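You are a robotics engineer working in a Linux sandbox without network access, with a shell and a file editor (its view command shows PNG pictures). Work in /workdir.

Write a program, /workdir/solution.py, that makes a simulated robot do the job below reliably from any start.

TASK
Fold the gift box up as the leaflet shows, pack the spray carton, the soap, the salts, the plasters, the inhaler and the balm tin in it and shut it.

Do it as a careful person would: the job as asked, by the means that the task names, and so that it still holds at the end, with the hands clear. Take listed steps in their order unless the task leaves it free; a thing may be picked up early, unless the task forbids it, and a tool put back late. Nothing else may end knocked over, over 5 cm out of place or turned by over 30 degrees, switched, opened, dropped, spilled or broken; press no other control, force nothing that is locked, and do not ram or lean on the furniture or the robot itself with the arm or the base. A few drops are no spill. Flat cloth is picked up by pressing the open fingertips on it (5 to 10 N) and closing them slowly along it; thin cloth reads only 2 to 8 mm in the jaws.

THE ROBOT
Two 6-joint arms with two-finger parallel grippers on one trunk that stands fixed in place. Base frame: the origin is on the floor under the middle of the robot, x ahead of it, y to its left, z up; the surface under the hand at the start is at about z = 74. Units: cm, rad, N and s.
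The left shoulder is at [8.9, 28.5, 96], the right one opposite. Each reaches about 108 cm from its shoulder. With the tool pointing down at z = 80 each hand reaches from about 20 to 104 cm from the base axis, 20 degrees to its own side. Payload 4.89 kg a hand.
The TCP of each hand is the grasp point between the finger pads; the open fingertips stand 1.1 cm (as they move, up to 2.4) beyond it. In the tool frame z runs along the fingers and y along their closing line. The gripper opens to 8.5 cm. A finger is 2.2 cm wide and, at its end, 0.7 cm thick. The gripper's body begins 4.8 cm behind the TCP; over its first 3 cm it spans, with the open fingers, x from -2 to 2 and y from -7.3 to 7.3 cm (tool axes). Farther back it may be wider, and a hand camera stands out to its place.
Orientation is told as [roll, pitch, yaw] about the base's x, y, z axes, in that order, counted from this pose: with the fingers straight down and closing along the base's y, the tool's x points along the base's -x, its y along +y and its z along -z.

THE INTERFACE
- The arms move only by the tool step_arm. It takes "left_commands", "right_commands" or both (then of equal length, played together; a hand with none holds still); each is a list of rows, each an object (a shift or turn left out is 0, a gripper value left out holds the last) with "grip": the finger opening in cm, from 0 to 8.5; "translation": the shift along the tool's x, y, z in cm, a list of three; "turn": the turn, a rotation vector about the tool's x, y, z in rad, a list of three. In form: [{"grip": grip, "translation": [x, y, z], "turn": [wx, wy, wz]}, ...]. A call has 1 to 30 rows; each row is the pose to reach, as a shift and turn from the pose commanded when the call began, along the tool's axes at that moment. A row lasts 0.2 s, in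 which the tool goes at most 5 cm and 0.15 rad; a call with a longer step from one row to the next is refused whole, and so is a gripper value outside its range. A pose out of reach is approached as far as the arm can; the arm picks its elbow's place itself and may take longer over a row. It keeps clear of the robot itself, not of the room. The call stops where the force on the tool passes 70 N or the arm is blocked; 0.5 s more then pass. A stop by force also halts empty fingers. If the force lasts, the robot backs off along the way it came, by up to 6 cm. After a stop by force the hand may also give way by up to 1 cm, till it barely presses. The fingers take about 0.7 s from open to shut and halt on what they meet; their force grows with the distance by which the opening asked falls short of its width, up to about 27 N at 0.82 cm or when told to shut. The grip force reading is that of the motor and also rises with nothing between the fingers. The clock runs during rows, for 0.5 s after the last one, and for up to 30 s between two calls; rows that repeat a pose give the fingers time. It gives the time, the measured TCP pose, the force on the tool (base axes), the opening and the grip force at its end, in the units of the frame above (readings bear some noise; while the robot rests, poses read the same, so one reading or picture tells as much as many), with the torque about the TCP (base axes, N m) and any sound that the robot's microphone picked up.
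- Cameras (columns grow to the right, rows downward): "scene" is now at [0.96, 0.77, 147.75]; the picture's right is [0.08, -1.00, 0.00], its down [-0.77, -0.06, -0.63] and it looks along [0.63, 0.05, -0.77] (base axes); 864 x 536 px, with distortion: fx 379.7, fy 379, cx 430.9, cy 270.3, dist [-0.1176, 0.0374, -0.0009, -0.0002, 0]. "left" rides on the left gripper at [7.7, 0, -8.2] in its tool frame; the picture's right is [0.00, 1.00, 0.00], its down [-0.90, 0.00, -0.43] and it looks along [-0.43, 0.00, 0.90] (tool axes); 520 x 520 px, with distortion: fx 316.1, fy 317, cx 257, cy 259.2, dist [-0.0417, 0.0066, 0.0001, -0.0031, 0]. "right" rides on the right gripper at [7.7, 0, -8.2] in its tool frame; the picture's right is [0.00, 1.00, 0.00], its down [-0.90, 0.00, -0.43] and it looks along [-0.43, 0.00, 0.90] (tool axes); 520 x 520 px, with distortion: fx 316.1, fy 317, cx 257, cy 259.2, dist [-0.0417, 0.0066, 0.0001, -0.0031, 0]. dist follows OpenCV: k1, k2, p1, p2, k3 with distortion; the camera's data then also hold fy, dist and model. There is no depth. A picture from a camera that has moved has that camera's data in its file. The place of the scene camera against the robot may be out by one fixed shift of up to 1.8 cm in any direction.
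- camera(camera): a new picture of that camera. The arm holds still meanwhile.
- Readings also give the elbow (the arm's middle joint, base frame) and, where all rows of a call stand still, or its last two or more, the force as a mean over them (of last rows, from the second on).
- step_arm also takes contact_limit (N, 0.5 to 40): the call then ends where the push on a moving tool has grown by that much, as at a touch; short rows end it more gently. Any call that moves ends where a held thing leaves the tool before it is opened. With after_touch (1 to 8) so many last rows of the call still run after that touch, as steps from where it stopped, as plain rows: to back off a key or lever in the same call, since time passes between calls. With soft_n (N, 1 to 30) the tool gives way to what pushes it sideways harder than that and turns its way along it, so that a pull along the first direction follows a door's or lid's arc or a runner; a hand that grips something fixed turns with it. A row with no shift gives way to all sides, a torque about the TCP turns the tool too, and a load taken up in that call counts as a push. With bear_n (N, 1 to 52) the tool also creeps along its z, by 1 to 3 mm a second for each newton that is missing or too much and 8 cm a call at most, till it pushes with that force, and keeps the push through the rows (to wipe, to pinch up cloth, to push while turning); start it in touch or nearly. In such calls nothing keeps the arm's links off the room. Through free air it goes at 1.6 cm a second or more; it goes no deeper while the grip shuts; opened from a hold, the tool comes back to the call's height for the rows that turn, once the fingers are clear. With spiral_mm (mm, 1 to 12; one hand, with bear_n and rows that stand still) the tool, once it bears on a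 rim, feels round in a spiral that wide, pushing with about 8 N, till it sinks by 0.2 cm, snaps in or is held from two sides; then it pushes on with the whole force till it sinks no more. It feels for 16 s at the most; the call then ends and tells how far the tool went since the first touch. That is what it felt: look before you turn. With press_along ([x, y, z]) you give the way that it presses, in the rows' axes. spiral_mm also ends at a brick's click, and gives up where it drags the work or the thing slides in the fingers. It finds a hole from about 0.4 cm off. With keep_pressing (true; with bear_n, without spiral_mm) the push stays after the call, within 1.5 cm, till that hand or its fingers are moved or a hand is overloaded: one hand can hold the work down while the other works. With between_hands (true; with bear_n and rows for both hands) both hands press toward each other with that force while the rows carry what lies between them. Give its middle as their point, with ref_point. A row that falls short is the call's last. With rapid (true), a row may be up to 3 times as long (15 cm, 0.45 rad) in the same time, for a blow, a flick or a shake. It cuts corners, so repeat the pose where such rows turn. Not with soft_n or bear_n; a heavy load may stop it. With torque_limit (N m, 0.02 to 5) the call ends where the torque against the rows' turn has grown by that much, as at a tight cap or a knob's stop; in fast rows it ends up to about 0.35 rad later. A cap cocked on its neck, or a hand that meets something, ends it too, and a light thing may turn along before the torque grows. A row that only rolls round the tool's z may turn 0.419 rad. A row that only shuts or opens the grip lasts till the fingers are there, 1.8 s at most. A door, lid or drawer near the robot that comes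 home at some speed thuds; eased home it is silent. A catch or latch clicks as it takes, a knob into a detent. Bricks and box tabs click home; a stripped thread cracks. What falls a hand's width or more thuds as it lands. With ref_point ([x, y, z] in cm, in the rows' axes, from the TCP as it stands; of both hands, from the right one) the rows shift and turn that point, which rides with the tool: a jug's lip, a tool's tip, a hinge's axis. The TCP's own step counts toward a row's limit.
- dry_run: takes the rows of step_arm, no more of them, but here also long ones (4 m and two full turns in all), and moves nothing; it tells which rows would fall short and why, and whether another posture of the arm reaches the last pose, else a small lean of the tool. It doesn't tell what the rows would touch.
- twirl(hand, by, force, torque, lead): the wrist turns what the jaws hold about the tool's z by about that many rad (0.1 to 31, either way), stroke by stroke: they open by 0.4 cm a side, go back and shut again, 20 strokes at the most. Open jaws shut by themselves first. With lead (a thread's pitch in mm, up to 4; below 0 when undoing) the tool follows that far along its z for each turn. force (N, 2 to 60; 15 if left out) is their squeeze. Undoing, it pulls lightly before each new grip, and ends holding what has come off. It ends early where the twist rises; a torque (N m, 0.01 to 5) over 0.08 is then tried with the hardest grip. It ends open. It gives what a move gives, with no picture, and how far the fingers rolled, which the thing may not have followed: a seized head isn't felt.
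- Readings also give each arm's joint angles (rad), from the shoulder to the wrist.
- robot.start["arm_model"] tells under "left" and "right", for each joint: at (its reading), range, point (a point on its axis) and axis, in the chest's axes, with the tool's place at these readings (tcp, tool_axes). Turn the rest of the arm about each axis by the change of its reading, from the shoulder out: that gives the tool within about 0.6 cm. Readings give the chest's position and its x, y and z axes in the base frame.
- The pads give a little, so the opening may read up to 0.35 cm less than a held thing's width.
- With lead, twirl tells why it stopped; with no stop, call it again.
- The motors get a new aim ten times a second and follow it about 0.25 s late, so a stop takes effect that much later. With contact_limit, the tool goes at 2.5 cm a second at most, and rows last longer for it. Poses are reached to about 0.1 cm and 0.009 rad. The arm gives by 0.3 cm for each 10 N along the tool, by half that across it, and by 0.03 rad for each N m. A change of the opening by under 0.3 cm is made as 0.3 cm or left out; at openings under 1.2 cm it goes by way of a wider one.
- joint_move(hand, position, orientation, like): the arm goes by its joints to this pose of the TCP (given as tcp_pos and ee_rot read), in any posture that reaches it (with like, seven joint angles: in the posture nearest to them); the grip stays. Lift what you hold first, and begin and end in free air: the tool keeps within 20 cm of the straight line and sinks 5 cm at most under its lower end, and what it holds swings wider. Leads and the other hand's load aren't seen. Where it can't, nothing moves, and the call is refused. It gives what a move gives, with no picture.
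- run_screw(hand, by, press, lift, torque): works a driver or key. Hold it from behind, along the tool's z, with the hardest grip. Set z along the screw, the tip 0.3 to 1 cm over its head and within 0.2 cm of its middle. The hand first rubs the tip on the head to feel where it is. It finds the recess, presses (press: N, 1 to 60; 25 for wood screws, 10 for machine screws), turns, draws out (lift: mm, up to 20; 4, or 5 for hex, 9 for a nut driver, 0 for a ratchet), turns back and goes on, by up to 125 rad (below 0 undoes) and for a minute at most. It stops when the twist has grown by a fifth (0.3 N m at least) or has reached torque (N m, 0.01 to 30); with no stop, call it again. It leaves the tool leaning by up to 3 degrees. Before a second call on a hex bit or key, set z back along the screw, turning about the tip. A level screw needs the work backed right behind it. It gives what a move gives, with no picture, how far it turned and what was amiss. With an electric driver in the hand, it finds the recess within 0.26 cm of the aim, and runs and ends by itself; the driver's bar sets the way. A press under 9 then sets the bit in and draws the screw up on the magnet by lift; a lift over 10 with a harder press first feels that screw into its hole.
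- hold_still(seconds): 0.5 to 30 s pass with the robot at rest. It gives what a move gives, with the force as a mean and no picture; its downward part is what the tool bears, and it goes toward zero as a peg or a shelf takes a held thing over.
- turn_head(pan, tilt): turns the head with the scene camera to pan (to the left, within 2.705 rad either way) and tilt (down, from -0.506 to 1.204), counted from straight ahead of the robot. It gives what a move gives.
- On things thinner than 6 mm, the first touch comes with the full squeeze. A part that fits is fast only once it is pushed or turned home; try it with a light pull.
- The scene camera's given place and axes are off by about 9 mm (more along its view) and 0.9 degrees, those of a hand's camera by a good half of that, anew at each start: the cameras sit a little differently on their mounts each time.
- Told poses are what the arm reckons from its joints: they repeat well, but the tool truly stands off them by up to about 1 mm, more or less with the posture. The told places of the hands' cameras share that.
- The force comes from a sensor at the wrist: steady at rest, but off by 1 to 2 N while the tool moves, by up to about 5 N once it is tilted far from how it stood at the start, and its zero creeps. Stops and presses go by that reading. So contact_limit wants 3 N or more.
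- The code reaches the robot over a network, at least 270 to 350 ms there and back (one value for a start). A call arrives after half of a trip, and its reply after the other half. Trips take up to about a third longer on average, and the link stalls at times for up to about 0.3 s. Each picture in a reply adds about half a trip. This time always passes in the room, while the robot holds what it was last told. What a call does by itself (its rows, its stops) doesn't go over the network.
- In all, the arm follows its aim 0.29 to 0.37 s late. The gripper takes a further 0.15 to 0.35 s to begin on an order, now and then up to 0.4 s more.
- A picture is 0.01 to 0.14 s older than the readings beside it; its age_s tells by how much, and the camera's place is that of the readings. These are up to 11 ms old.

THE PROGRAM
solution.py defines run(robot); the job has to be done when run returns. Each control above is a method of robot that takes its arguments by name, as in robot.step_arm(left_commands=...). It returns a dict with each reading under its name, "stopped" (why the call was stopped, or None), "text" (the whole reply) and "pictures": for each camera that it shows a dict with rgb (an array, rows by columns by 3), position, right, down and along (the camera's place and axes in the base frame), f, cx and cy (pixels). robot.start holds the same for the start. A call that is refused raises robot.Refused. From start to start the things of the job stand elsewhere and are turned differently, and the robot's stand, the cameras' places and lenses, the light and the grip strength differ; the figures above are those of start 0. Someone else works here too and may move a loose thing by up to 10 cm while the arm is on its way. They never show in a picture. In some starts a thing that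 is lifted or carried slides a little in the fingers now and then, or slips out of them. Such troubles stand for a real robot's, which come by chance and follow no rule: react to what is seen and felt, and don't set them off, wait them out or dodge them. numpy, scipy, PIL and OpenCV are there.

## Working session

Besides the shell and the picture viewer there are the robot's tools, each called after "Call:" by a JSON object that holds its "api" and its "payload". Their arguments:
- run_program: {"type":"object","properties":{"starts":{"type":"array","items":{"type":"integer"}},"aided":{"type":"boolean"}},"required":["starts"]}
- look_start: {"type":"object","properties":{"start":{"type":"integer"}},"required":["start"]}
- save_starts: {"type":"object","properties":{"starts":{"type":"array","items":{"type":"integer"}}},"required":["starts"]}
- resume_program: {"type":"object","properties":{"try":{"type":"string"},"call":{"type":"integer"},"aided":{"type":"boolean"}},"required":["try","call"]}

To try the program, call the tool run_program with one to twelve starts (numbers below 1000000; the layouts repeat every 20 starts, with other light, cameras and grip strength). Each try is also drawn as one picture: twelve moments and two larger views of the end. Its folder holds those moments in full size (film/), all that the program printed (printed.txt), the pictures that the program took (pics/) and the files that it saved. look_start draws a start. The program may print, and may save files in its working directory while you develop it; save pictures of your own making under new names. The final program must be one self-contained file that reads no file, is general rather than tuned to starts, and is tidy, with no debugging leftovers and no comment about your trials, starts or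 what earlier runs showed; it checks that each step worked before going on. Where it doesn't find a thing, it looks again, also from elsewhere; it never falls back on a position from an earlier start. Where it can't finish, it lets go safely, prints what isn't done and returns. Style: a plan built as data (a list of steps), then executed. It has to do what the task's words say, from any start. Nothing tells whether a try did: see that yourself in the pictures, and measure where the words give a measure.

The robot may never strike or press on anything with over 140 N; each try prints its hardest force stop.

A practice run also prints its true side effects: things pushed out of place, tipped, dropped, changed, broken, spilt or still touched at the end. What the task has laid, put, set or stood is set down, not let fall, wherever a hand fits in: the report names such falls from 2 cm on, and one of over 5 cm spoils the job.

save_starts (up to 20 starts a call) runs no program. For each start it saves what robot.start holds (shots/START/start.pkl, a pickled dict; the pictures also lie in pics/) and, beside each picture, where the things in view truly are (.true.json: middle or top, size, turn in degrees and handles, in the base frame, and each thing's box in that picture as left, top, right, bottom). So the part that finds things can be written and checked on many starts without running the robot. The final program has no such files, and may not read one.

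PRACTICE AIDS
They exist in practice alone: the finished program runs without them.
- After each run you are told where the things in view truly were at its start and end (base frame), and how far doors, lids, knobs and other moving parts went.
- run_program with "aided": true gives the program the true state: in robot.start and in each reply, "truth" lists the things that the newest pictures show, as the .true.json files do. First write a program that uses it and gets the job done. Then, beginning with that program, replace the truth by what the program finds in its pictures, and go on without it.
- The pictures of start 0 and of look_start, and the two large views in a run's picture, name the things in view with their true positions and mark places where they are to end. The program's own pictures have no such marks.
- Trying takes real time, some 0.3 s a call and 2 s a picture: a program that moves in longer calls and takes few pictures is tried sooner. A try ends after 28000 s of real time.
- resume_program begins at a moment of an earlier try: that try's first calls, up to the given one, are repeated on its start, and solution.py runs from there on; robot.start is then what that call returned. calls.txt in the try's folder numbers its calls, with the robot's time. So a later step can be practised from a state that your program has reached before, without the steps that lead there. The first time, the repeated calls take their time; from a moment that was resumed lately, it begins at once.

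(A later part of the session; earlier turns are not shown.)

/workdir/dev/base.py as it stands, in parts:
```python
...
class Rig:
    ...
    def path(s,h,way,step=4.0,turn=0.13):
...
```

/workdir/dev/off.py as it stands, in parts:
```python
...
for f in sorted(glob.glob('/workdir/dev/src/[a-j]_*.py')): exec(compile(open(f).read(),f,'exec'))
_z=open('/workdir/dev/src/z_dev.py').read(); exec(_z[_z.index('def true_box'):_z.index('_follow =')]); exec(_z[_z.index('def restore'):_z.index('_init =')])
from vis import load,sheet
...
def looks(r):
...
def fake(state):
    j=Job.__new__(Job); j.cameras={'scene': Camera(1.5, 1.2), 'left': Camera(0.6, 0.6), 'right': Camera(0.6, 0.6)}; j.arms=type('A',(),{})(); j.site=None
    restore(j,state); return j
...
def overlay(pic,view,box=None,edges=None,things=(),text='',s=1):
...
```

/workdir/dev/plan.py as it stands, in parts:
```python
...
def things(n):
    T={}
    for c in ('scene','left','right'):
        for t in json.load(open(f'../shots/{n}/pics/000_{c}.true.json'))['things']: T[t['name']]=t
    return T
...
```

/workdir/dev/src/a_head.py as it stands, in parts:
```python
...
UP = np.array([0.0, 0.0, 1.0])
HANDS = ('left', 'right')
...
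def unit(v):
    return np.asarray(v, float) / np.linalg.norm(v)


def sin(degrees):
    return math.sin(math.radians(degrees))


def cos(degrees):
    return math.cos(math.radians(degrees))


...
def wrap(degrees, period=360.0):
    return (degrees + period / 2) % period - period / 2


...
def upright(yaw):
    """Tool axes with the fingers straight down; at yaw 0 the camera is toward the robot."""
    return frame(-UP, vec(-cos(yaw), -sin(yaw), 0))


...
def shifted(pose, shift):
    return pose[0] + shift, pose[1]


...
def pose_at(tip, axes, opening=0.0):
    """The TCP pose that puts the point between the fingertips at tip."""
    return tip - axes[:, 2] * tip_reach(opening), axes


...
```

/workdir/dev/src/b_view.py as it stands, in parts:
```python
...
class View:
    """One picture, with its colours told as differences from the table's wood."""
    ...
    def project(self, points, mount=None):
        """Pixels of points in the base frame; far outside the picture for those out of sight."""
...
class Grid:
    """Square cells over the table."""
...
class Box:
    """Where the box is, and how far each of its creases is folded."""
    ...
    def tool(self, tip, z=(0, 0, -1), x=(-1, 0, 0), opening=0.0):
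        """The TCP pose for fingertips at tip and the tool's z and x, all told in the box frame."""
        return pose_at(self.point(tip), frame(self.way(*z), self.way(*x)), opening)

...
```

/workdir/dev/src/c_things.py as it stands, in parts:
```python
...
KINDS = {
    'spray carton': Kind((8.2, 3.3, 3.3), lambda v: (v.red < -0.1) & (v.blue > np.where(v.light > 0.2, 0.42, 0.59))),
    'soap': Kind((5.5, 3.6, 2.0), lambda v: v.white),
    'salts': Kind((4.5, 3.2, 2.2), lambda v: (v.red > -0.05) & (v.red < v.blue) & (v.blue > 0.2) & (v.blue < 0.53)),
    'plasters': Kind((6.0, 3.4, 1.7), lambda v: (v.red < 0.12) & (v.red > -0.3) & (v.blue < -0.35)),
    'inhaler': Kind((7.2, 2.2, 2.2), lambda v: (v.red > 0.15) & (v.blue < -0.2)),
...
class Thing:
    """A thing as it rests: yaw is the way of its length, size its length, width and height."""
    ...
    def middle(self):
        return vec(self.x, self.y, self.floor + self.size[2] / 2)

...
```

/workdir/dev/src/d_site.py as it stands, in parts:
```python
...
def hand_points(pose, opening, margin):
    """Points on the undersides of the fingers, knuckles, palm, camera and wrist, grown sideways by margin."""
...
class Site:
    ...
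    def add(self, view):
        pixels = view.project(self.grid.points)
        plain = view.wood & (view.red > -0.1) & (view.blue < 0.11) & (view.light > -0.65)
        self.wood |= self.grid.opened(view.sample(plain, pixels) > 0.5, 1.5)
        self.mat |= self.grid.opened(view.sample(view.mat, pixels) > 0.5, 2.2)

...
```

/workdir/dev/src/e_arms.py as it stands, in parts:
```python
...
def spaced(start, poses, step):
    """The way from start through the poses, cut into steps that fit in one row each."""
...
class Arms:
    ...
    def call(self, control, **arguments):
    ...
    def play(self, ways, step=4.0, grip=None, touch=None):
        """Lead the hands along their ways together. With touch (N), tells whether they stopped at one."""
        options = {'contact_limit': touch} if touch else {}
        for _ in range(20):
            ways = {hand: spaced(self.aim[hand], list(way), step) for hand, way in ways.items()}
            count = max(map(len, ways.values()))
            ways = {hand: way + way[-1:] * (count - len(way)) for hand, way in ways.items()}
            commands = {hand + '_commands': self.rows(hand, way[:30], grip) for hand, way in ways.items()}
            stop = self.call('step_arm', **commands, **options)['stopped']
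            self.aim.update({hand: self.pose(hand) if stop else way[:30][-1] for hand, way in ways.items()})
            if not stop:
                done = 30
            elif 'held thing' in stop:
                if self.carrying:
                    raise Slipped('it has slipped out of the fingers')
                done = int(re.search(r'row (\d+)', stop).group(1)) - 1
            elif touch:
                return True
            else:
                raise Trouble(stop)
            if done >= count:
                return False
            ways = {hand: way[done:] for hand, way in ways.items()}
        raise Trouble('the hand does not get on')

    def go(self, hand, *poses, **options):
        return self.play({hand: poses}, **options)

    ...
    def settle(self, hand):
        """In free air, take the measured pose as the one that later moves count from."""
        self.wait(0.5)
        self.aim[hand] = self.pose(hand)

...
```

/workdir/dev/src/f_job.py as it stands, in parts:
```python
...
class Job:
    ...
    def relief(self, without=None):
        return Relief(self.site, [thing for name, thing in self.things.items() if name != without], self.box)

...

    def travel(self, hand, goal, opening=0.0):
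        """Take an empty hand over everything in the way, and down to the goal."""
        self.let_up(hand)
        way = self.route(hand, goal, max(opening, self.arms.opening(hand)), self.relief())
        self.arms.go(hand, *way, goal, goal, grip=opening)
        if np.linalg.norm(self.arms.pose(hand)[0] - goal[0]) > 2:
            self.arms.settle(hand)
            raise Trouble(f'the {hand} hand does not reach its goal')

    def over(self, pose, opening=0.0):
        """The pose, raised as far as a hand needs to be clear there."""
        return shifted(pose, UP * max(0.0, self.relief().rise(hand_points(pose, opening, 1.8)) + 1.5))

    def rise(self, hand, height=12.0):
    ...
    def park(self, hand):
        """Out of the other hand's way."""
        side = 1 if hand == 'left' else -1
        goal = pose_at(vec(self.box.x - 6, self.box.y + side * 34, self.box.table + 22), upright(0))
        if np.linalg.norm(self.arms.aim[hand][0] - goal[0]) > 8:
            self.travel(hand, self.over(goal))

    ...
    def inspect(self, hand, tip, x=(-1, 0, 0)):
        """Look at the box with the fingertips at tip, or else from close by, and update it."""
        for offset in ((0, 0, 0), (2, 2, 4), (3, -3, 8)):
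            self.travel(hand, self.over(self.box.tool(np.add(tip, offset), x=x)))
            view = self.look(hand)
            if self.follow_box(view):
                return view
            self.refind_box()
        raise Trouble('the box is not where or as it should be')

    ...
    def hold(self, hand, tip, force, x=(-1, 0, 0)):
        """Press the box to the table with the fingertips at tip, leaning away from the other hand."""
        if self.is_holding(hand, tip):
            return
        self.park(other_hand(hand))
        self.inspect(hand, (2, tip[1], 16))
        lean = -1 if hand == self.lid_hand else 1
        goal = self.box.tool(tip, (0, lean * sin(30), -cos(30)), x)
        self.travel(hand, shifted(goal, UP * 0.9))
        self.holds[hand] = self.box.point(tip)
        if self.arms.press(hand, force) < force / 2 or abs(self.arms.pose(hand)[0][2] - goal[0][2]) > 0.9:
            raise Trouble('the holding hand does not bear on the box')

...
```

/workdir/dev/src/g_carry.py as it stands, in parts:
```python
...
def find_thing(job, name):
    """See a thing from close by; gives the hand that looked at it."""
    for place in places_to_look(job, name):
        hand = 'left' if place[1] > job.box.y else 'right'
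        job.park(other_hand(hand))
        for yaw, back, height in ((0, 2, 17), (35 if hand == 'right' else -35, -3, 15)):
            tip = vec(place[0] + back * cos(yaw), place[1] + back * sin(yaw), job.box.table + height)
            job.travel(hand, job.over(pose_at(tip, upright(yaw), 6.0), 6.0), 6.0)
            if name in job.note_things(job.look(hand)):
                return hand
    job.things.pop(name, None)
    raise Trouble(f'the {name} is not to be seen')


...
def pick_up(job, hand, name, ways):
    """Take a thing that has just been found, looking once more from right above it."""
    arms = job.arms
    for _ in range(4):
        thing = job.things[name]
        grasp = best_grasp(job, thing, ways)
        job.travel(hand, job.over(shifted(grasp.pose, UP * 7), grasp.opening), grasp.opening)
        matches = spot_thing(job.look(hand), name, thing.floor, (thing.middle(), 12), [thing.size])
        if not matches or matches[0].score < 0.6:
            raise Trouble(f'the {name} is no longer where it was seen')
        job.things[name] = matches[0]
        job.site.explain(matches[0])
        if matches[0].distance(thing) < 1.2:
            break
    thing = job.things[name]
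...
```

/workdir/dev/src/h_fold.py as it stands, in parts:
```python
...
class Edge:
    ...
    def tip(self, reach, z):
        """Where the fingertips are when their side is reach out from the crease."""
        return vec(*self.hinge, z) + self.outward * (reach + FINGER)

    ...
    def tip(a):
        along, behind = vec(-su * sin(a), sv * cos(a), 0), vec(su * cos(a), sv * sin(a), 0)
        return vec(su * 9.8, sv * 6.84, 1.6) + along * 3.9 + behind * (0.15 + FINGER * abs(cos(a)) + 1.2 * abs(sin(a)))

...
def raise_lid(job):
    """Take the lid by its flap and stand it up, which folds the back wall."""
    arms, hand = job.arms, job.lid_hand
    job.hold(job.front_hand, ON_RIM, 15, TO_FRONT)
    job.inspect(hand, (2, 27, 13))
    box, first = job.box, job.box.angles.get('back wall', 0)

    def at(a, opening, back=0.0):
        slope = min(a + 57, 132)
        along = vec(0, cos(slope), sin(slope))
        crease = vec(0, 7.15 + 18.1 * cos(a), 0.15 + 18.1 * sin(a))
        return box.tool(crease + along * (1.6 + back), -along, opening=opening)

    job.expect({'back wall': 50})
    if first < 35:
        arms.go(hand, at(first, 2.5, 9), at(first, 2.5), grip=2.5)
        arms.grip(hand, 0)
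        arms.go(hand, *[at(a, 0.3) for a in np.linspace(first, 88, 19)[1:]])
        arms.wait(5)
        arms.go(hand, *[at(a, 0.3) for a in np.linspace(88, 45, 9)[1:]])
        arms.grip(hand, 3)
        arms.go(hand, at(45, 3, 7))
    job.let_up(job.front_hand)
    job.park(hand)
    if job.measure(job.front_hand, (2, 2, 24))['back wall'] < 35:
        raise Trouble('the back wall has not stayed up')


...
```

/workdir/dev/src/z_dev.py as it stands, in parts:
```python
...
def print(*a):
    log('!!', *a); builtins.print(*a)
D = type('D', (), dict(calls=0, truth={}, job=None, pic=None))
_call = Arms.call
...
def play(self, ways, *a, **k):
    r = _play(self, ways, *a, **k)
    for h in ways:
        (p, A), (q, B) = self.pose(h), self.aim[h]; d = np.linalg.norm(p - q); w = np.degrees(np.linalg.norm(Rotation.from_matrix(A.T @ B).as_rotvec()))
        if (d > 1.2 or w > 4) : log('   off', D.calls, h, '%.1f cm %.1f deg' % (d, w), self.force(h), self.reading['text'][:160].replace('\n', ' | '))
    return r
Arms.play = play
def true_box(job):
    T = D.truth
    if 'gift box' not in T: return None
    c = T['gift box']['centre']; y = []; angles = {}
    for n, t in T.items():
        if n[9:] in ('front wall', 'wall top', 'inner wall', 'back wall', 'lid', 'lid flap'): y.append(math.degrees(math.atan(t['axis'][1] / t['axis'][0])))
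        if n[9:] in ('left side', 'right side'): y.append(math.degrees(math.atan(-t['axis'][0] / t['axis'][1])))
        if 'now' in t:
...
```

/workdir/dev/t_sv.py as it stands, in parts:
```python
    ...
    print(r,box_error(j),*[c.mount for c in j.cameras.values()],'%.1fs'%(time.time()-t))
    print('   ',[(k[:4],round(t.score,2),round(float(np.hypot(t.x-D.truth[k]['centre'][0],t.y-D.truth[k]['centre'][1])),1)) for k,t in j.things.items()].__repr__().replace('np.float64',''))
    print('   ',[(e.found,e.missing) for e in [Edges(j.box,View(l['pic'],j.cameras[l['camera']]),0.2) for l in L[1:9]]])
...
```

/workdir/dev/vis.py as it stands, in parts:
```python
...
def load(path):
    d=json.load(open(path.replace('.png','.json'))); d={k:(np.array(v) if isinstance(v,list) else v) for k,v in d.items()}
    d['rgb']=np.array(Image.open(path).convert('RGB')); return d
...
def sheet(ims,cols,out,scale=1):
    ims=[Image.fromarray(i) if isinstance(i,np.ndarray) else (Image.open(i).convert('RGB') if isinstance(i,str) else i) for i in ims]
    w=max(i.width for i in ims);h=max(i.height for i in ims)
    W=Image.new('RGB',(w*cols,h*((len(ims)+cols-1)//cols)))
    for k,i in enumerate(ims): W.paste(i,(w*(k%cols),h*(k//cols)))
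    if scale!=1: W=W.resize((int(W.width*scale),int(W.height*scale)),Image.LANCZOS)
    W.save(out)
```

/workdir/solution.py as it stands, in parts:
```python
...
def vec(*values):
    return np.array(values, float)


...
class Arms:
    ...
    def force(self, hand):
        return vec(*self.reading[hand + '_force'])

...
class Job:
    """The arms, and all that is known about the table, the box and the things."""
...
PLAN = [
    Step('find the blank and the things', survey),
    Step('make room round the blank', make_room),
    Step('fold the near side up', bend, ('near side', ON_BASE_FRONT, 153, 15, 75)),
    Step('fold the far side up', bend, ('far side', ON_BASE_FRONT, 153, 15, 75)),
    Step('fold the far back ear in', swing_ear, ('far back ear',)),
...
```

```bash
cd /workdir/dev; ./lg 1 330
```

```text
== 038_start7
16 raise the back wall and the lid: call 275 t 624
   off 277 left 2.2 cm 1.1 deg [ 0.6  0.  -2.3] t: 629.7 | left_tcp_pos: [64.76, -8.52, 85.9] | left_ee_rot: [-0.525, -0.002, -0.401] | left_force: [0.6, 0.0, -2.3] | left_torque: [-0.08, 0.07, -0.04] | left_grip_width
   pic 280 ok 98 1 err 0.02 -0.09 0.0 ffe 85/90 nfe 85/90
   pic 284 ok 103 6 err 0.00 -0.15 0.0 ffe 85/90 nfe 85/90
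   off 287 right 3.2 cm 0.6 deg [ 1.7 -0.9  1.3] t: 655.5 | left_tcp_pos: [74.44, 13.44, 80.98] | left_ee_rot: [0.0, -0.53, -1.965] | left_force: [-0.1, 2.3, 14.4] | left_still pressing with: 15 | left_torque: [-0.28, 0
   off 289 right 2.9 cm 0.9 deg [ 1.1  3.2 -0.6] t: 663.8 | left_tcp_pos: [74.47, 13.53, 80.86] | left_ee_rot: [0.0, -0.529, -1.965] | left_force: [0.3, 3.1, 14.5] | left_still pressing with: 15 | left_torque: [-0.15, 0
   off 291 right 3.0 cm 0.3 deg [-0.5  0.4 -0.4] t: 667.0 | left_tcp_pos: [74.45, 13.44, 80.87] | left_ee_rot: [0.0, -0.53, -1.965] | left_force: [-0.1, 0.5, 13.9] | left_still pressing with: 15 | left_torque: [-0.22, 0
   off 294 right 3.0 cm 0.3 deg [-0.8  0.5  0. ] t: 673.0 | left_tcp_pos: [74.24, 13.35, 87.3] | left_ee_rot: [-0.007, -0.524, -1.964] | left_force: [-0.2, -0.5, -2.4] | left_mean force: [-0.04, -0.35, -2.28] | left_tor
!! raise the back wall and the lid: the right hand does not reach its goal
   pic 301 ok 94 1 err -0.20 -0.08 0.1 ffe 85/90 | bw=34
   pic 305 ok 51 3 err -0.11 -0.13 0.5 ffe 85/90 | bw=28
   off 308 right 2.4 cm 0.6 deg [ 3.4 -1.9  0.8] t: 706.4 | left_tcp_pos: [73.94, 12.67, 80.96] | left_ee_rot: [0.009, -0.532, -1.974] | left_force: [-1.7, 1.9, 14.2] | left_still pressing with: 15 | left_torque: [-0.23
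   off 310 right 2.2 cm 0.8 deg [ 1.2  2.7 -1. ] t: 714.8 | left_tcp_pos: [74.0, 12.74, 80.83] | left_ee_rot: [0.009, -0.53, -1.972] | left_force: [-0.1, 2.9, 14.8] | left_still pressing with: 15 | left_torque: [-0.19, 
   off 312 right 2.1 cm 0.5 deg [-0.5  0.3  0.1] t: 718.1 | left_tcp_pos: [73.93, 12.69, 80.59] | left_ee_rot: [0.007, -0.534, -1.975] | left_force: [-1.8, 2.4, 14.8] | left_still pressing with: 15 | left_torque: [-0.23
   off 315 right 2.1 cm 0.3 deg [0.  0.9 0.7] t: 723.9 | left_tcp_pos: [73.81, 12.52, 87.37] | left_ee_rot: [0.002, -0.525, -1.971] | left_force: [-0.4, -0.1, -1.4] | left_mean force: [-0.51, -0.27, -1.51] | left_tor
!! raise the back wall and the lid: the right hand does not reach its goal
   pic 322 ok 92 2 err 0.09 -0.18 0.1 ffe 85/90 | bw=33
   pic 326 ok 91 3 err -0.02 -0.20 0.1 ffe 85/90 | bw=36
   pic 331 ok 188 7 err 0.01 -0.14 0.1 wt 86/81 | bw=36
17 pack the soap: call 331 t 759
   pic 341 ok 83 5 err 0.06 -0.09 0.1 wt 86/81 ffe 85/90
raise the back wall and the lid: the right hand does not reach its goal
raise the back wall and the lid: the right hand does not reach its goal
```

```bash
cd /workdir/dev; python3 - <<'E'
p='src/z_dev.py'; s=open(p).read()
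s=s.replace("""self.force(h), self.reading['text'][:160].replace('\\n', ' | '))""","""self.force(h), (p - q), [l[:300] for l in self.reading['text'].splitlines() if not re.match('t:|left_|right_|chest|head', l)], vec(*self.reading[h + '_joint angles']))""")
s=s.replace("if (d > 1.2 or w > 4) :","if (d > 1.2 or w > 4) and not D.letting:").replace("dict(calls=0,","dict(letting=False, calls=0,")
s=s.replace("Arms.play = play\n","""Arms.play = play
_let_up = Job.let_up
def let_up(self, hand):
    D.letting = True
    try: _let_up(self, hand)
    finally: D.letting = False
Job.let_up = let_up
""")
open(p,'w').write(s)
E
./mk dev from=037:16 stop=16; python3 - <<'E'
s=open('/workdir/solution.py').read()
s+='\nPLAN[16]=replace(PLAN[16],tries=1)\n'
open('/workdir/solution.py','w').write(s)
E
```

```text
037_start7 call 275
```

Call:
{"api": "resume_program", "payload": {"try": "037_start7", "call": 275, "aided": true}}

```text
start 7: the program ran to its end; ended at 679 s after 24 calls; force stops 0; side effects: none; picture: runs/039_start7/film.png
truly, at the start (base frame, cm): gift box middle [71.2, 5.7, 74.1], turned 156.0 degrees; spray carton middle [83.3, 33.4, 75.6], turned 7.0 degrees; gift box inside top [71.1, 5.6, 74.3], turned 156.0 degrees; soap middle [62.5, 38.1, 75.0], turned 31.0 degrees; salts middle [68.0, -30.3, 75.1], turned -134.0 degrees; plasters middle [82.1, -30.1, 74.8], turned 148.0 degrees; inhaler middle [59.3, -28.8, 75.1], turned 157.0 degrees; balm tin middle [71.1, 29.3, 74.9], turned -67.0 degrees; gift box lid flap middle [60.1, -19.2, 74.1], turned to 0.0 degrees (shut 90.0, open 0.0); gift box lid middle [63.6, -11.3, 74.1], turned to -0.0 degrees (shut 90.0, open 0.0); gift box right front ear middle [64.1, 19.5, 74.1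], turned to -0.0 degrees (shut 90.0, open 0.0); gift box left lid wing middle [73.6, -16.1, 74.1], turned to 0.0 degrees (shut 90.0, open 0.0); gift box right lid wing middle [53.4, -7.1, 74.1], turned to 0.0 degrees (shut 90.0, open 0.0); gift box inner wall middle [77.3, 19.4, 74.1], turned to -0.0 degrees (shut 90.0, open 0.0); gift box wall top middle [76.2, 17.0, 74.1], turned to -0.0 degrees (shut 90.0, open 0.0); gift box front wall middle [75.1, 14.5, 74.1], turned to -0.0 degrees (shut 90.0, open 0.0)
truly, at the end (base frame, cm): gift box middle [70.7, 4.8, 74.1], turned 157.0 degrees; spray carton middle [83.3, 33.4, 75.6], turned 7.0 degrees; gift box inside top [70.6, 4.6, 74.3], turned 157.0 degrees; soap middle [62.5, 38.1, 75.0], turned 31.0 degrees; salts middle [68.0, -30.3, 75.1], turned -134.0 degrees; plasters middle [82.1, -30.1, 74.8], turned 148.0 degrees; inhaler middle [59.3, -28.8, 75.1], turned 157.0 degrees; balm tin middle [71.1, 29.3, 74.9], turned -67.0 degrees; gift box wall top middle [73.4, 11.1, 79.0], turned to 80.9 degrees (shut 90.0, open 0.0); gift box front wall middle [73.5, 11.4, 76.6], turned to 89.5 degrees (shut 90.0, open 0.0); gift box inner wall middle [73.2, 10.7, 76.7], turned to 98.1 degrees (shut 90.0, open 0.0); gift box right front ear middle [67.1, 13.7, 76.6], turned to 89.6 degrees (shut 90.0, open 0.0); gift box right side middle [61.8, 8.6, 76.6], turned to 88.8 degrees (shut 90.0, open 0.0); gift box left side middle [79.6, 0.9, 76.6], turned to 88.8 degrees (shut 90.0, open 0.0); gift box lid flap middle [61.4, -16.8, 84.6], turned to 52.7 degrees (shut 90.0, open 0.0); gift box right back ear middle [61.5, 1.1, 76.6], turned to 86.8 degrees (shut 90.0, open 0.0)
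truly, parts that move: gift box lid flap turns from 90 (shut) to 0 (open) degrees: 0 at the start, 0 to 66.5 on the way, 52.7 at the end; gift box lid turns from 90 (shut) to 0 (open) degrees: -0 at the start, -1 to 11.5 on the way, -1 at the end; gift box right front ear turns from 90 (shut) to 0 (open) degrees: -0 at the start, -0 to 90.1 on the way, 89.6 at the end; gift box left lid wing turns from 90 (shut) to 0 (open) degrees: 0 at the start, 0 to 92.4 on the way, 92.4 at the end; gift box right lid wing turns from 90 (shut) to 0 (open) degrees: 0 at the start, 0 to 92.8 on the way, 92.8 at the end; gift box inner wall turns from 90 (shut) to 0 (open) degrees: -0 at the start, -0 to 98.2 on the way, 98.1 at the end; gift box wall top turns from 90 (shut) to 0 (open) degrees: -0 at the start, -0 to 80.9 on the way, 80.9 at the end; gift box front wall turns from 90 (shut) to 0 (open) degrees: -0 at the start, -0 to 89.9 on the way, 89.5 at the end
raise the back wall and the lid: the right hand does not reach its goal
Not done: raise the back wall and the lid; pack the soap; pack the balm tin; pack the inhaler; pack the plasters; pack the salts; pack the spray carton; shut the lid
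```

```bash
cd /workdir/dev; ./lg 1 500; python3 -c "
import pickle; s=pickle.load(open('/workdir/shots/7/start.pkl','rb'))
for h in ('left','right'):
    m=s['arm_model'][h]; print(h, m.keys()); print([j for j in m['joints']] if 'joints' in m else m)
" | cut -c1-1200
```

```text
== 039_start7
16 raise the back wall and the lid: call 275 t 624
   pic 280 ok 98 1 err 0.03 -0.11 0.0 nfe 85/90
   pic 284 ok 103 6 err 0.02 -0.17 0.0 nfe 85/90
   off 287 right 3.3 cm 0.6 deg [ 2.3 -1.   1.7] [-1.26 -3.04 -0.43] ['right hand out of reach, approached as far as the arm can: row 17 (row 17: joint 3 at its end (1 is at the shoulder); short by 1.6 cm and 0.0 rad)', "right joints allow a turn about the tool's z of: [1.92, -4.014]"] [0.52 1.26 0.   0.06 0.7  1.98 1.06]
   off 289 right 3.0 cm 0.6 deg [ 0.8  3.2 -1. ] [-1.26 -2.75 -0.36] ["right joints allow a turn about the tool's z of: [2.269, -3.665]"] [0.3  0.5  0.   1.55 1.92 1.73 0.71]
   off 291 right 3.1 cm 0.5 deg [-0.6  0.1  0.3] [-1.3  -2.76 -0.39] ["right joints allow a turn about the tool's z of: [2.269, -3.665]"] [0.32 0.46 0.   1.42 1.75 1.73 0.73]
   off 294 right 3.1 cm 0.6 deg [0.3 1.3 1.1] [-1.23 -2.79 -0.51] ["right joints allow a turn about the tool's z of: [2.967, -2.967]"] [-0.04  0.26  0.    1.71  1.97  1.57 -0.04]
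!! raise the back wall and the lid: the right hand does not reach its goal
!! Not done: raise the back wall and the lid; pack the soap; pack the balm tin; pack the inhaler; pack the plasters; pack the salts; pack the spray carton; shut the lid
raise the back wall and the lid: the right hand does not reach its goal
Not done: raise the back wall and the lid; pack the soap; pack the balm tin; pack the inhaler; pack the plasters; pack the salts; pack the spray carton; shut the lid
left dict_keys(['at', 'range', 'point', 'axis', 'slides', 'tcp', 'tool_axes'])
{'at': [0.02548, 0.35325, 0.0, 1.50552, 1.85912, 1.57062, 0.02478], 'range': [[-2.96706, 2.96706], [-1.65806, 1.95477], [0.0, 0.0], [0.03491, 2.86234], [-1.15192, 4.76475], [-2.96706, 2.96706], [-3.05433, 3.05433]], 'point': [[6.0, 42.0, 0.0], [5.65, 28.2, 0.0], [5.65, 28.2, 0.0], [20.68, 40.93, 39.87], [58.26, 39.97, 28.74], [57.93, 27.27, 28.74], [67.93, 27.02, 18.74]], 'axis': [[0.0, 0.0, -1.0], [0.0255, 0.9997, 0.0], [0.0, 0.0, 0.0], [0.0255, 0.9997, 0.0], [-0.0255, -0.9997, 0.0], [0.9997, -0.0255, 0.0002], [-0.0002, 0.0002, 1.0]], 'slides': [False, False, False, False, False, False, False], 'tcp': [67.94, 27.01, 4.54], 'tool_axes': [[-1.0, 0.0007, -0.0002], [0.0007, 1.0, -0.0002], [0.0002, -0.0002, -1.0]]}
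right dict_keys(['at', 'range', 'point', 'axis', 'slides', 'tcp', 'tool_axes'])
{'at': [0.13753, 0.23143, 0.0, 1.73695, 1.96925, 1.57167, 0.13718], 'range': [[-2.96706, 2.96706], [-1.65806, 1.95477], [0.0, 0.0], [0.03491, 2.86234], [-1.15192, 4.76475], [-2.96706, 2.96706], [-3.05433, 3.05433]], 'point': [[6.0, -42.0, 0.0], [4.11, -28.33, 0.0], [4.11, -28.33, 0.0], [15.56, -39.97, 41.37], [51.36, -35.02, 26.19], [49.62, -22.44, 26.19], [59.53, -21.07, 16.2]], 'axis': [[0.0, 0.0, 1.0], [-0.1371, 0.9906, 0.0], [0.0, 0.0, 0.0], [-0.1371, 0.9906, 0.0], [0.1371, -0.9906, 0.0], [-0.9906, -0.1371, -0.0009], [0.001, -0.0007, -1.0]], 'slides': [False, False, False, False, False, False, False], 'tcp': [59.55, -21.08, 1.99], 'tool_axes': [[-1.0, -0.0003, -0.001], [-0.0003, 1.0, -0.0007], [0.001, -0.0007, -1.0]]}
```

```bash
cd /workdir/dev; cat t_room.py | head -40; cat > t_reach.py <<'E'
import sys
exec(open('off.py').read()); exec(open('src/k_plan.py').read())
def ik(hand,pose):
    s=1 if hand=='left' else -1; p,A=pose; z=A[:,2]; p5=p-24.2*z-vec(6,42*s,96)
    r=np.hypot(*p5[:2]); th=math.atan2(p5[1],p5[0])+s*math.asin(min(1,13.3/r)); f=vec(math.cos(th),math.sin(th),0); n=np.cross(UP,f)
    a5=unit(np.cross(z,n)); p4=p5-10*a5
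    x0=-a5; q6=math.degrees(math.atan2(np.cross(x0,A[:,0])@z,x0@A[:,0]))
    return 81.7-np.hypot(p4@f,p4[2]), q6, np.hypot(p4@f,p4[2])
def layout(k):
    T={t['name']:t for t in json.load(open(glob.glob('/workdir/shots/%d/pics/*scene.true.json'%k)[0]))} if 0 else None
if __name__=='__main__':
  for k in range(20):
    T=json.load(open(glob.glob('/workdir/shots/%d/**/*scene*true.json'%k,recursive=True)[0])); T=T if isinstance(T,list) else T['things']
    T={t['name']:t for t in T}; c=T['gift box'].get('centre'); yaw=wrap(T['gift box']['yaw'],180); side=1 if k in (2,3,13,19) else -1
    j=Job.__new__(Job); j.box=Box(c[0],c[1],yaw,side,74.,{}); j.things={}; j.holds={}; j.packed=set(); j.unsure=(); j.load=None
    rec={}; cur=[0]
    class FA(Arms):
        def __init__(s): s.aim={h:(vec(62,y,102),upright(0)) for h,y in (('left',30),('right',-30))}; s.clicks=9; s.w={h:0 for h in HANDS}
        def pose(s,h): return s.aim[h]
        def opening(s,h): return s.w[h]
        def force(s,h): return np.zeros(3)
        def play(s,ways,step=4,grip=None,touch=None):
            for h,w in ways.items():
                for p in spaced(s.aim[h],list(w),4): rec.setdefault(cur[0],[]).append(ik(h,p))
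                s.aim[h]=w[-1]
            s.clicks=9
        def grip(s,h,o): pass
        def wait(s,t): pass
        def press(s,h,f): s.aim[h]=shifted(s.aim[h],-UP*.9); return f
    j.arms=FA(); j.look=lambda c:None; j.follow_box=lambda v:True; j.note_things=lambda v:set()
    j.site=type('S',(),dict(grid=Grid((15,-90),(115,90),0.7,74),table=74.))(); j.site.fixtures=lambda:np.zeros(j.site.grid.shape)
    def lift_edge(job,hand,edge,top): job.arms.go(hand,edge.pose(job.box,edge.depth+.55,9),edge.pose(job.box,edge.depth+.55,0))
    for i,st in enumerate(PLAN):
        if i<2 or st.action is pack: continue
        cur[0]=i
        try: st.action(j,*st.arguments)
        except Trouble as t: print('   ',i,t)
    print(k,'%.0f %.0f %.0f %d'%(c[0],c[1],yaw,side),'| tight:',{i:round(min(r[0] for r in R),1) for i,R in rec.items() if min(r[0] for r in R)<5},'q6',{i:round(max(abs(r[1]) for r in R)) for i,R in rec.items() if max(abs(r[1]) for r in R)>150},'min',round(min(r[2] for R in rec.values() for r in R)))
E
python3 t_reach.py | sed 's/np.float64//g'
```

```text
from t_sv import *
ims=[]
for r in sys.argv[1:]:
    L=looks(r); j=Job.__new__(Job); j.cameras={'scene': Camera(1.5, 1.2), 'left': Camera(0.6, 0.6), 'right': Camera(0.6, 0.6)}
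    j.arms=FA(L); j.things={}; j.packed=set(); j.holds={}; D.truth={}
    survey(j); t=time.time(); sh=roomy_place(j); pts=np.vstack([e.room(j.box,1.2)+sh for e in EDGES.values()])
    im=relief_pic(j); P=lambda p:(int(j.site.grid.shape[1]-1-(p[1]+90)/0.35-20),int(j.site.grid.shape[0]-1-(p[0]-15)/0.35-20))
    for p in pts[pts[:,2]<76]: cv2.circle(im,P(p),0,(255,0,0))
    for k,th in j.things.items():
        if th.blocks(pts): cv2.line(im,P(th.middle()),P(free_spot(j,th)),(255,255,255))
    print(r,sh,[(k[:4],th.blocks(pts),best_grasp(j,th,(BY_ENDS if k=='inhaler' else ACROSS,)).margin) for k,th in j.things.items()],'%.1f'%(time.time()-t))
    ims.append(im)
sheet(ims,3,'/tmp/a.png')
0 54 15 8 -1 | tight: {3: (4.2)} q6 {} min 28
1 60 -1 17 -1 | tight: {} q6 {} min 37
2 47 -12 8 1 | tight: {} q6 {} min 22
3 52 -8 11 1 | tight: {} q6 {} min 27
4 58 3 -33 -1 | tight: {} q6 {} min 16
5 65 -3 -10 -1 | tight: {} q6 {} min 35
6 60 -9 -29 -1 | tight: {7: (4.7), 8: (4.5)} q6 {} min 22
7 71 6 -24 -1 | tight: {3: (1.4), 4: (4.3), 7: (3.1), 8: (3.6), 16: (-3.1)} q6 {} min 36
8 57 8 -17 -1 | tight: {} q6 {} min 27
9 58 -2 -9 -1 | tight: {} q6 {} min 30
10 65 -3 -20 -1 | tight: {} q6 {} min 33
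11 51 -14 -29 -1 | tight: {} q6 {} min 14
12 57 8 7 -1 | tight: {} q6 {} min 33
13 60 -3 15 1 | tight: {} q6 {} min 31
14 47 -8 11 -1 | tight: {} q6 {} min 21
15 58 8 -17 -1 | tight: {16: (4.8)} q6 {} min 29
16 46 -3 15 -1 | tight: {} q6 {} min 23
17 55 -16 23 -1 | tight: {13: (-2.1)} q6 {} min 27
18 67 2 5 -1 | tight: {3: (2.1), 13: (4.0)} q6 {} min 42
19 52 -2 18 1 | tight: {} q6 {} min 21
```

```bash
cd /workdir/dev; python3 - <<'E'
p='src/e_arms.py'; s=open(p).read()
s=s.replace('''            stop = self.call('step_arm', **commands, **options)['stopped']
            self.aim.update({hand: self.pose(hand) if stop else way[:30][-1] for hand, way in ways.items()})
''','''            reply = self.call('step_arm', **commands, **options)
            stop = reply['stopped']
            for hand, way in ways.items():
                fell_short = stop or f'{hand} hand out of reach' in reply['text']
                self.aim[hand] = self.pose(hand) if fell_short else way[:30][-1]
''')
open(p,'w').write(s)
p='src/f_job.py'; s=open(p).read()
s=s.replace('''    def travel(self, hand, goal, opening=0.0):
        """Take an empty hand over everything in the way, and down to the goal."""''','''    def travel(self, hand, goal, opening=0.0, within=1.0):
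        """Take an empty hand over everything in the way, and down to the goal."""''')
s=s.replace('''        if np.linalg.norm(self.arms.pose(hand)[0] - goal[0]) > 2:
            self.arms.settle(hand)
            raise''','''        if np.linalg.norm(self.arms.pose(hand)[0] - goal[0]) > within:
            self.arms.settle(hand)
            raise''')
s=s.replace('''    def over(self, pose, opening=0.0):
        """The pose, raised as far as a hand needs to be clear there."""
        return shifted(pose, UP * max(0.0, self.relief().rise(hand_points(pose, opening, 1.8)) + 1.5))
''','''    def hover(self, hand, pose, opening=0.0):
        """Take an empty hand about to a pose, or as far above it as it needs to be clear."""
        rise = max(0.0, self.relief().rise(hand_points(pose, opening, 1.8)) + 1.5)
        self.travel(hand, shifted(pose, UP * rise), opening, within=10)
''')
s=s.replace("self.travel(hand, self.over(goal))","self.hover(hand, goal)")
s=s.replace("self.travel(hand, self.over(self.box.tool(np.add(tip, offset), x=x)))","self.hover(hand, self.box.tool(np.add(tip, offset), x=x))")
s=s.replace("self.inspect(hand, (2, tip[1], 16))","self.inspect(hand, (2, min(tip[1], 9), 16))")
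open(p,'w').write(s)
p='src/g_carry.py'; s=open(p).read()
s=s.replace("job.travel(hand, job.over(pose_at(tip, upright(yaw), 6.0), 6.0), 6.0)","job.hover(hand, pose_at(tip, upright(yaw), 6.0), 6.0)")
s=s.replace("job.travel(hand, job.over(shifted(grasp.pose, UP * 7), grasp.opening), grasp.opening)","job.hover(hand, shifted(grasp.pose, UP * 7), grasp.opening)")
open(p,'w').write(s)
p='src/h_fold.py'; s=open(p).read()
s=s.replace("slope = min(a + 57, 132)","slope = min(a + 57, 120)").replace("crease = vec(0, 7.15 + 18.1 * cos(a)","crease = vec(-1.5, 7.15 + 18.1 * cos(a)")
s=s.replace("np.linspace(first, 88, 19)","np.linspace(first, 85, 19)").replace("np.linspace(88, 45, 9)","np.linspace(85, 45, 9)")
open(p,'w').write(s)
E
grep -n "over(" src/*.py; python3 t_reach.py | sed 's/np.float64//g' | grep -v "tight: {} "; ./mk dev from=037:16
```

```text
src/f_job.py:57:    def hover(self, hand, pose, opening=0.0):
src/f_job.py:75:            self.hover(hand, goal)
src/f_job.py:94:            self.hover(hand, self.box.tool(np.add(tip, offset), x=x))
src/g_carry.py:60:            job.hover(hand, pose_at(tip, upright(yaw), 6.0), 6.0)
src/g_carry.py:95:        job.hover(hand, shifted(grasp.pose, UP * 7), grasp.opening)
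src/k_plan.py:39:def recover(job):
src/k_plan.py:64:            recover(job)
0 54 15 8 -1 | tight: {3: (4.2)} q6 {} min 28
6 60 -9 -29 -1 | tight: {7: (4.7), 8: (4.5)} q6 {} min 20
7 71 6 -24 -1 | tight: {3: (1.4), 4: (4.3), 7: (3.1), 8: (3.6), 16: (3.0)} q6 {} min 35
18 67 2 5 -1 | tight: {3: (2.1)} q6 {} min 42
037_start7 call 275
```

Call:
{"api": "resume_program", "payload": {"try": "037_start7", "call": 275, "aided": true}}

```text
start 7: the program ran to its end; ended at 839 s after 107 calls; force stops 0; side effects: none; picture: runs/040_start7/film.png
truly, at the start (base frame, cm): gift box middle [71.2, 5.7, 74.1], turned 156.0 degrees; spray carton middle [83.3, 33.4, 75.6], turned 7.0 degrees; gift box inside top [71.1, 5.6, 74.3], turned 156.0 degrees; soap middle [62.5, 38.1, 75.0], turned 31.0 degrees; salts middle [68.0, -30.3, 75.1], turned -134.0 degrees; plasters middle [82.1, -30.1, 74.8], turned 148.0 degrees; inhaler middle [59.3, -28.8, 75.1], turned 157.0 degrees; balm tin middle [71.1, 29.3, 74.9], turned -67.0 degrees; gift box lid flap middle [60.1, -19.2, 74.1], turned to 0.0 degrees (shut 90.0, open 0.0); gift box lid middle [63.6, -11.3, 74.1], turned to -0.0 degrees (shut 90.0, open 0.0); gift box right front ear middle [64.1, 19.5, 74.1], turned to -0.0 degrees (shut 90.0, open 0.0); gift box left lid wing middle [73.6, -16.1, 74.1], turned to 0.0 degrees (shut 90.0, open 0.0); gift box right lid wing middle [53.4, -7.1, 74.1], turned to 0.0 degrees (shut 90.0, open 0.0); gift box inner wall middle [77.3, 19.4, 74.1], turned to -0.0 degrees (shut 90.0, open 0.0); gift box wall top middle [76.2, 17.0, 74.1], turned to -0.0 degrees (shut 90.0, open 0.0); gift box front wall middle [75.1, 14.5, 74.1], turned to -0.0 degrees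 (shut 90.0, open 0.0)
truly, at the end (base frame, cm): gift box middle [71.0, 5.5, 74.1], turned 157.0 degrees; spray carton middle [83.3, 33.4, 75.6], turned 7.0 degrees; gift box inside top [70.9, 5.4, 74.3], turned 157.0 degrees; soap middle [70.3, 6.3, 75.3], turned -23.0 degrees; salts middle [68.0, -30.3, 75.1], turned -134.0 degrees; plasters middle [82.1, -30.1, 74.8], turned 148.0 degrees; inhaler middle [59.3, -28.8, 75.1], turned 157.0 degrees; balm tin middle [62.3, 35.0, 74.9], turned -66.0 degrees; gift box lid flap middle [62.5, -14.5, 86.8], turned to 52.9 degrees (shut 90.0, open 0.0); gift box left lid wing middle [73.3, -12.4, 82.6], turned to 92.4 degrees (shut 90.0, open 0.0); gift box lid middle [64.6, -9.6, 80.9], turned to 0.3 degrees (shut 90.0, open 0.0); gift box wall top middle [73.7, 11.8, 79.0], turned to 80.8 degrees (shut 90.0, open 0.0); gift box front wall middle [73.8, 12.2, 76.6], turned to 89.5 degrees (shut 90.0, open 0.0); gift box right side middle [62.1, 9.3, 76.6], turned to 88.8 degrees (shut 90.0, open 0.0); gift box inner wall middle [73.5, 11.5, 76.7], turned to 98.2 degrees (shut 90.0, open 0.0); gift box right lid wing middle [56.5, -5.2, 82.6], turned to 92.8 degrees (shut 90.0, open 0.0)
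truly, parts that move: gift box lid flap turns from 90 (shut) to 0 (open) degrees: 0 at the start, 0 to 56 on the way, 52.9 at the end; gift box lid turns from 90 (shut) to 0 (open) degrees: -0 at the start, -0 to 10.3 on the way, 0.3 at the end; gift box right front ear turns from 90 (shut) to 0 (open) degrees: -0 at the start, -0 to 90.8 on the way, 89.6 at the end; gift box left lid wing turns from 90 (shut) to 0 (open) degrees: 0 at the start, 0 to 92.4 on the way, 92.4 at the end; gift box right lid wing turns from 90 (shut) to 0 (open) degrees: 0 at the start, 0 to 92.8 on the way, 92.8 at the end; gift box inner wall turns from 90 (shut) to 0 (open) degrees: -0 at the start, -0 to 98.2 on the way, 98.2 at the end; gift box wall top turns from 90 (shut) to 0 (open) degrees: -0 at the start, -0 to 80.8 on the way, 80.8 at the end; gift box front wall turns from 90 (shut) to 0 (open) degrees: -0 at the start, -0 to 90.5 on the way, 89.5 at the end
pack the balm tin: the balm tin has slid in the fingers
pack the balm tin: the balm tin has slid in the fingers
pack the balm tin: the fingers have not closed on the balm tin
pack the balm tin: the balm tin has slid in the fingers
Not done: pack the balm tin; pack the inhaler; pack the plasters; pack the salts; pack the spray carton; shut the lid
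```

```bash
cd /workdir/dev; ./lg 1 250
```

```text
== 040_start7
16 raise the back wall and the lid: call 275 t 624
   pic 280 ok 98 1 err 0.03 -0.11 0.0 nfe 85/90
   pic 284 ok 103 6 err 0.02 -0.17 0.0 nfe 85/90
   pic 296 ok 184 6 err 0.03 -0.20 -0.0 wt 86/81 | bw=36
17 pack the soap: call 296 t 678
   pic 306 ok 81 2 err 0.04 -0.11 0.0 wt 86/81 nfe 85/90
18 pack the balm tin: call 310 t 712
!! pack the balm tin: the balm tin has slid in the fingers
!! pack the balm tin: the balm tin has slid in the fingers
!! pack the balm tin: the fingers have not closed on the balm tin
!! pack the balm tin: the balm tin has slid in the fingers
!! Not done: pack the balm tin; pack the inhaler; pack the plasters; pack the salts; pack the spray carton; shut the lid
pack the balm tin: the balm tin has slid in the fingers
pack the balm tin: the balm tin has slid in the fingers
pack the balm tin: the fingers have not closed on the balm tin
pack the balm tin: the balm tin has slid in the fingers
Not done: pack the balm tin; pack the inhaler; pack the plasters; pack the salts; pack the spray carton; shut the lid
```

```bash
cd /workdir/dev; cat > lk <<'E'
#!/usr/bin/env python3
import sys; sys.path.insert(0,'/workdir/dev')
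from off import *
# lk run calls|a:b [cols] [scale]
L=looks(sys.argv[1])
if ':' in sys.argv[2]: a,b=map(int,sys.argv[2].split(':')); L=[l for l in L if a<=l['call']<=b]
else: L=[l for l in L if str(l['call']) in sys.argv[2].split(',')]
ims=[]
for l in L:
    im=(255*(l['pic']['rgb']/255.)**0.8).astype(np.uint8)
    if im.shape[1]>520: im=np.ascontiguousarray(im[8:528,172:692])
    cv2.putText(im,'%d %s'%(l['call'],l['camera']),(4,16),0,0.6,(255,255,255),2); ims.append(im)
sheet(ims,int(sys.argv[3]) if len(sys.argv)>3 else 3,'/tmp/a.png',float(sys.argv[4]) if len(sys.argv)>4 else 1); print([l['call'] for l in L])
E
chmod +x lk; ./lk 040 296:345 4 0.75
```

```text
[296, 298, 300, 306, 312, 314, 320, 322, 332, 334, 340, 342]
```

View /tmp/a.png

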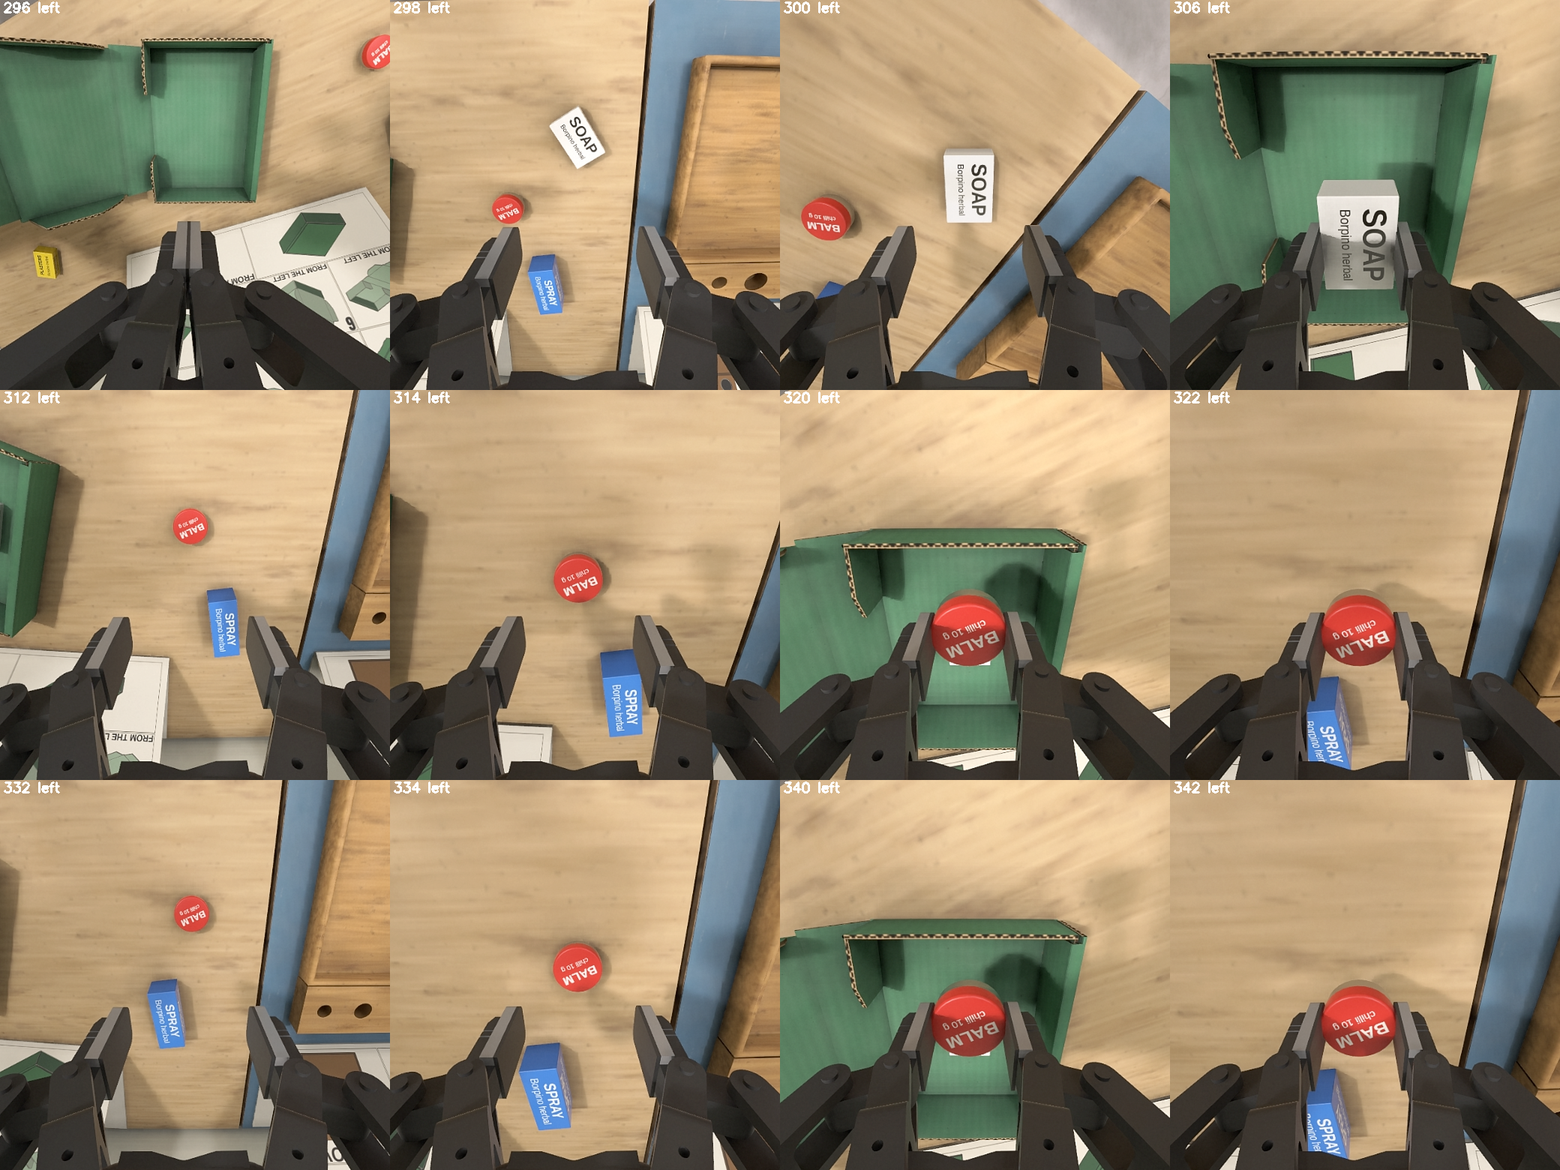

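```bash
cd /workdir/dev; python3 - <<'E'
from off import *
L=[l for l in looks('040') if l['call']>=298]
for l in L:
    t=l['truth'].get('balm tin' if l['call']>306 else 'soap'); p,A=l['pose']['left']; j=fake(l['state']); th=j.things[t['name']] if t else None
    if t: print(l['call'],'in tool',(vec(*t['centre'])-p)@A,'w %.2f'%l['w']['left'],'true',vec(*t['centre']),'believed',th.middle(), {k:v for k,v in t.items() if k not in('centre','name','box')} if l['call'] in (306,320) else '')
l=[l for l in L if l['call']==320][0]; j=fake(l['state']); v=View(l['pic'],j.cameras['left']); c=vec(*l['truth']['balm tin']['centre'])
ims=[]
for call,n in ((320,'balm tin'),(314,'balm tin'),(306,'soap')):
    l=[l for l in L if l['call']==call][0]; j=fake(l['state']); v=View(l['pic'],j.cameras['left']); t=l['truth'][n]; c=vec(*t['centre']); s=KINDS[n].size
    T=[Thing(n,c[0],c[1],t.get('yaw',0),c[2]-s[2]/2,s)]
    if n!='soap': T.append(Thing(n,c[0],c[1],0,c[2]+0.1,(3.7,3.7,0.8)))
    im=overlay(l['pic'],v,things=T,s=3); q=(v.project(c)*3).astype(int); ims.append(np.ascontiguousarray(im[q[1]-260:q[1]+260,q[0]-260:q[0]+260]))
sheet(ims,3,'/tmp/a.png')
E
```

```text
298 in tool [ 2.05 -0.27 17.94] w 6.04 true [62.5 38.1 75. ] believed [62.63 38.32 74.99] 
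300 in tool [-0.01 -0.06  9.11] w 5.62 true [62.5 38.1 75. ] believed [62.55 38.15 74.99] 
306 in tool [0.26 0.04 2.1 ] w 3.61 true [70.   6.5 81.9] believed [70.22  6.37 74.99] {'size': [5.5, 3.6, 2.0], 'yaw': -23.0, 'tilt': 0, 'foot_top_z': [80.9, 82.9]}
312 in tool [ 2.28 -0.01 17.97] w 6.00 true [71.1 29.3 74.9] believed [71.34 29.31 74.89] 
314 in tool [ 0.06 -0.15  8.98] w 5.66 true [71.1 29.3 74.9] believed [71.21 29.42 74.89] 
320 in tool [0.16 0.1  1.99] w 3.69 true [65.4  8.5 82.1] believed [65.51  8.34 74.89] {'size': [3.7, 3.7, 1.8], 'yaw': -89.0, 'tilt': 0, 'foot_top_z': [81.2, 83.0]}
322 in tool [0.2  0.01 2.02] w 3.69 true [70.8 36.4 78.7] believed [71.   36.39 74.89] 
332 in tool [ 2.59  0.1  17.91] w 6.04 true [70.7 36.4 74.9] believed [71.35 36.35 74.89] 
334 in tool [ 0.16 -0.21  8.94] w 5.74 true [70.7 36.4 74.9] believed [70.81 36.51 74.89] 
340 in tool [0.2  0.04 1.99] w 3.69 true [65.3  8.5 82.1] believed [65.47  8.38 74.89] 
342 in tool [ 0.14 -0.01  1.96] w 3.69 true [70.7 36.7 78.6] believed [70.84 36.71 74.89] 
352 in tool [ 2.77 -0.1  17.82] w 6.04 true [70.3 36.6 74.9] believed [71.   36.7  74.89] 
354 in tool [ 0.15 -0.2   9.03] w 5.74 true [70.3 36.6 74.9] believed [70.43 36.73 74.89] 
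364 in tool [ 6.86 -5.59 17.93] w 6.04 true [65.6 31.  74.9] believed [70.51 36.71 74.89] 
366 in tool [ 0.1  -0.06  8.96] w 5.74 true [65.6 31.  74.9] believed [65.66 31.01 74.89] 
372 in tool [0.11 0.09 1.93] w 3.69 true [65.4  8.5 82.1] believed [65.47  8.38 74.89] 
374 in tool [ 0.17 -0.01  1.91] w 3.69 true [62.4 35.  78.9] believed [62.57 35.01 74.89] 
```

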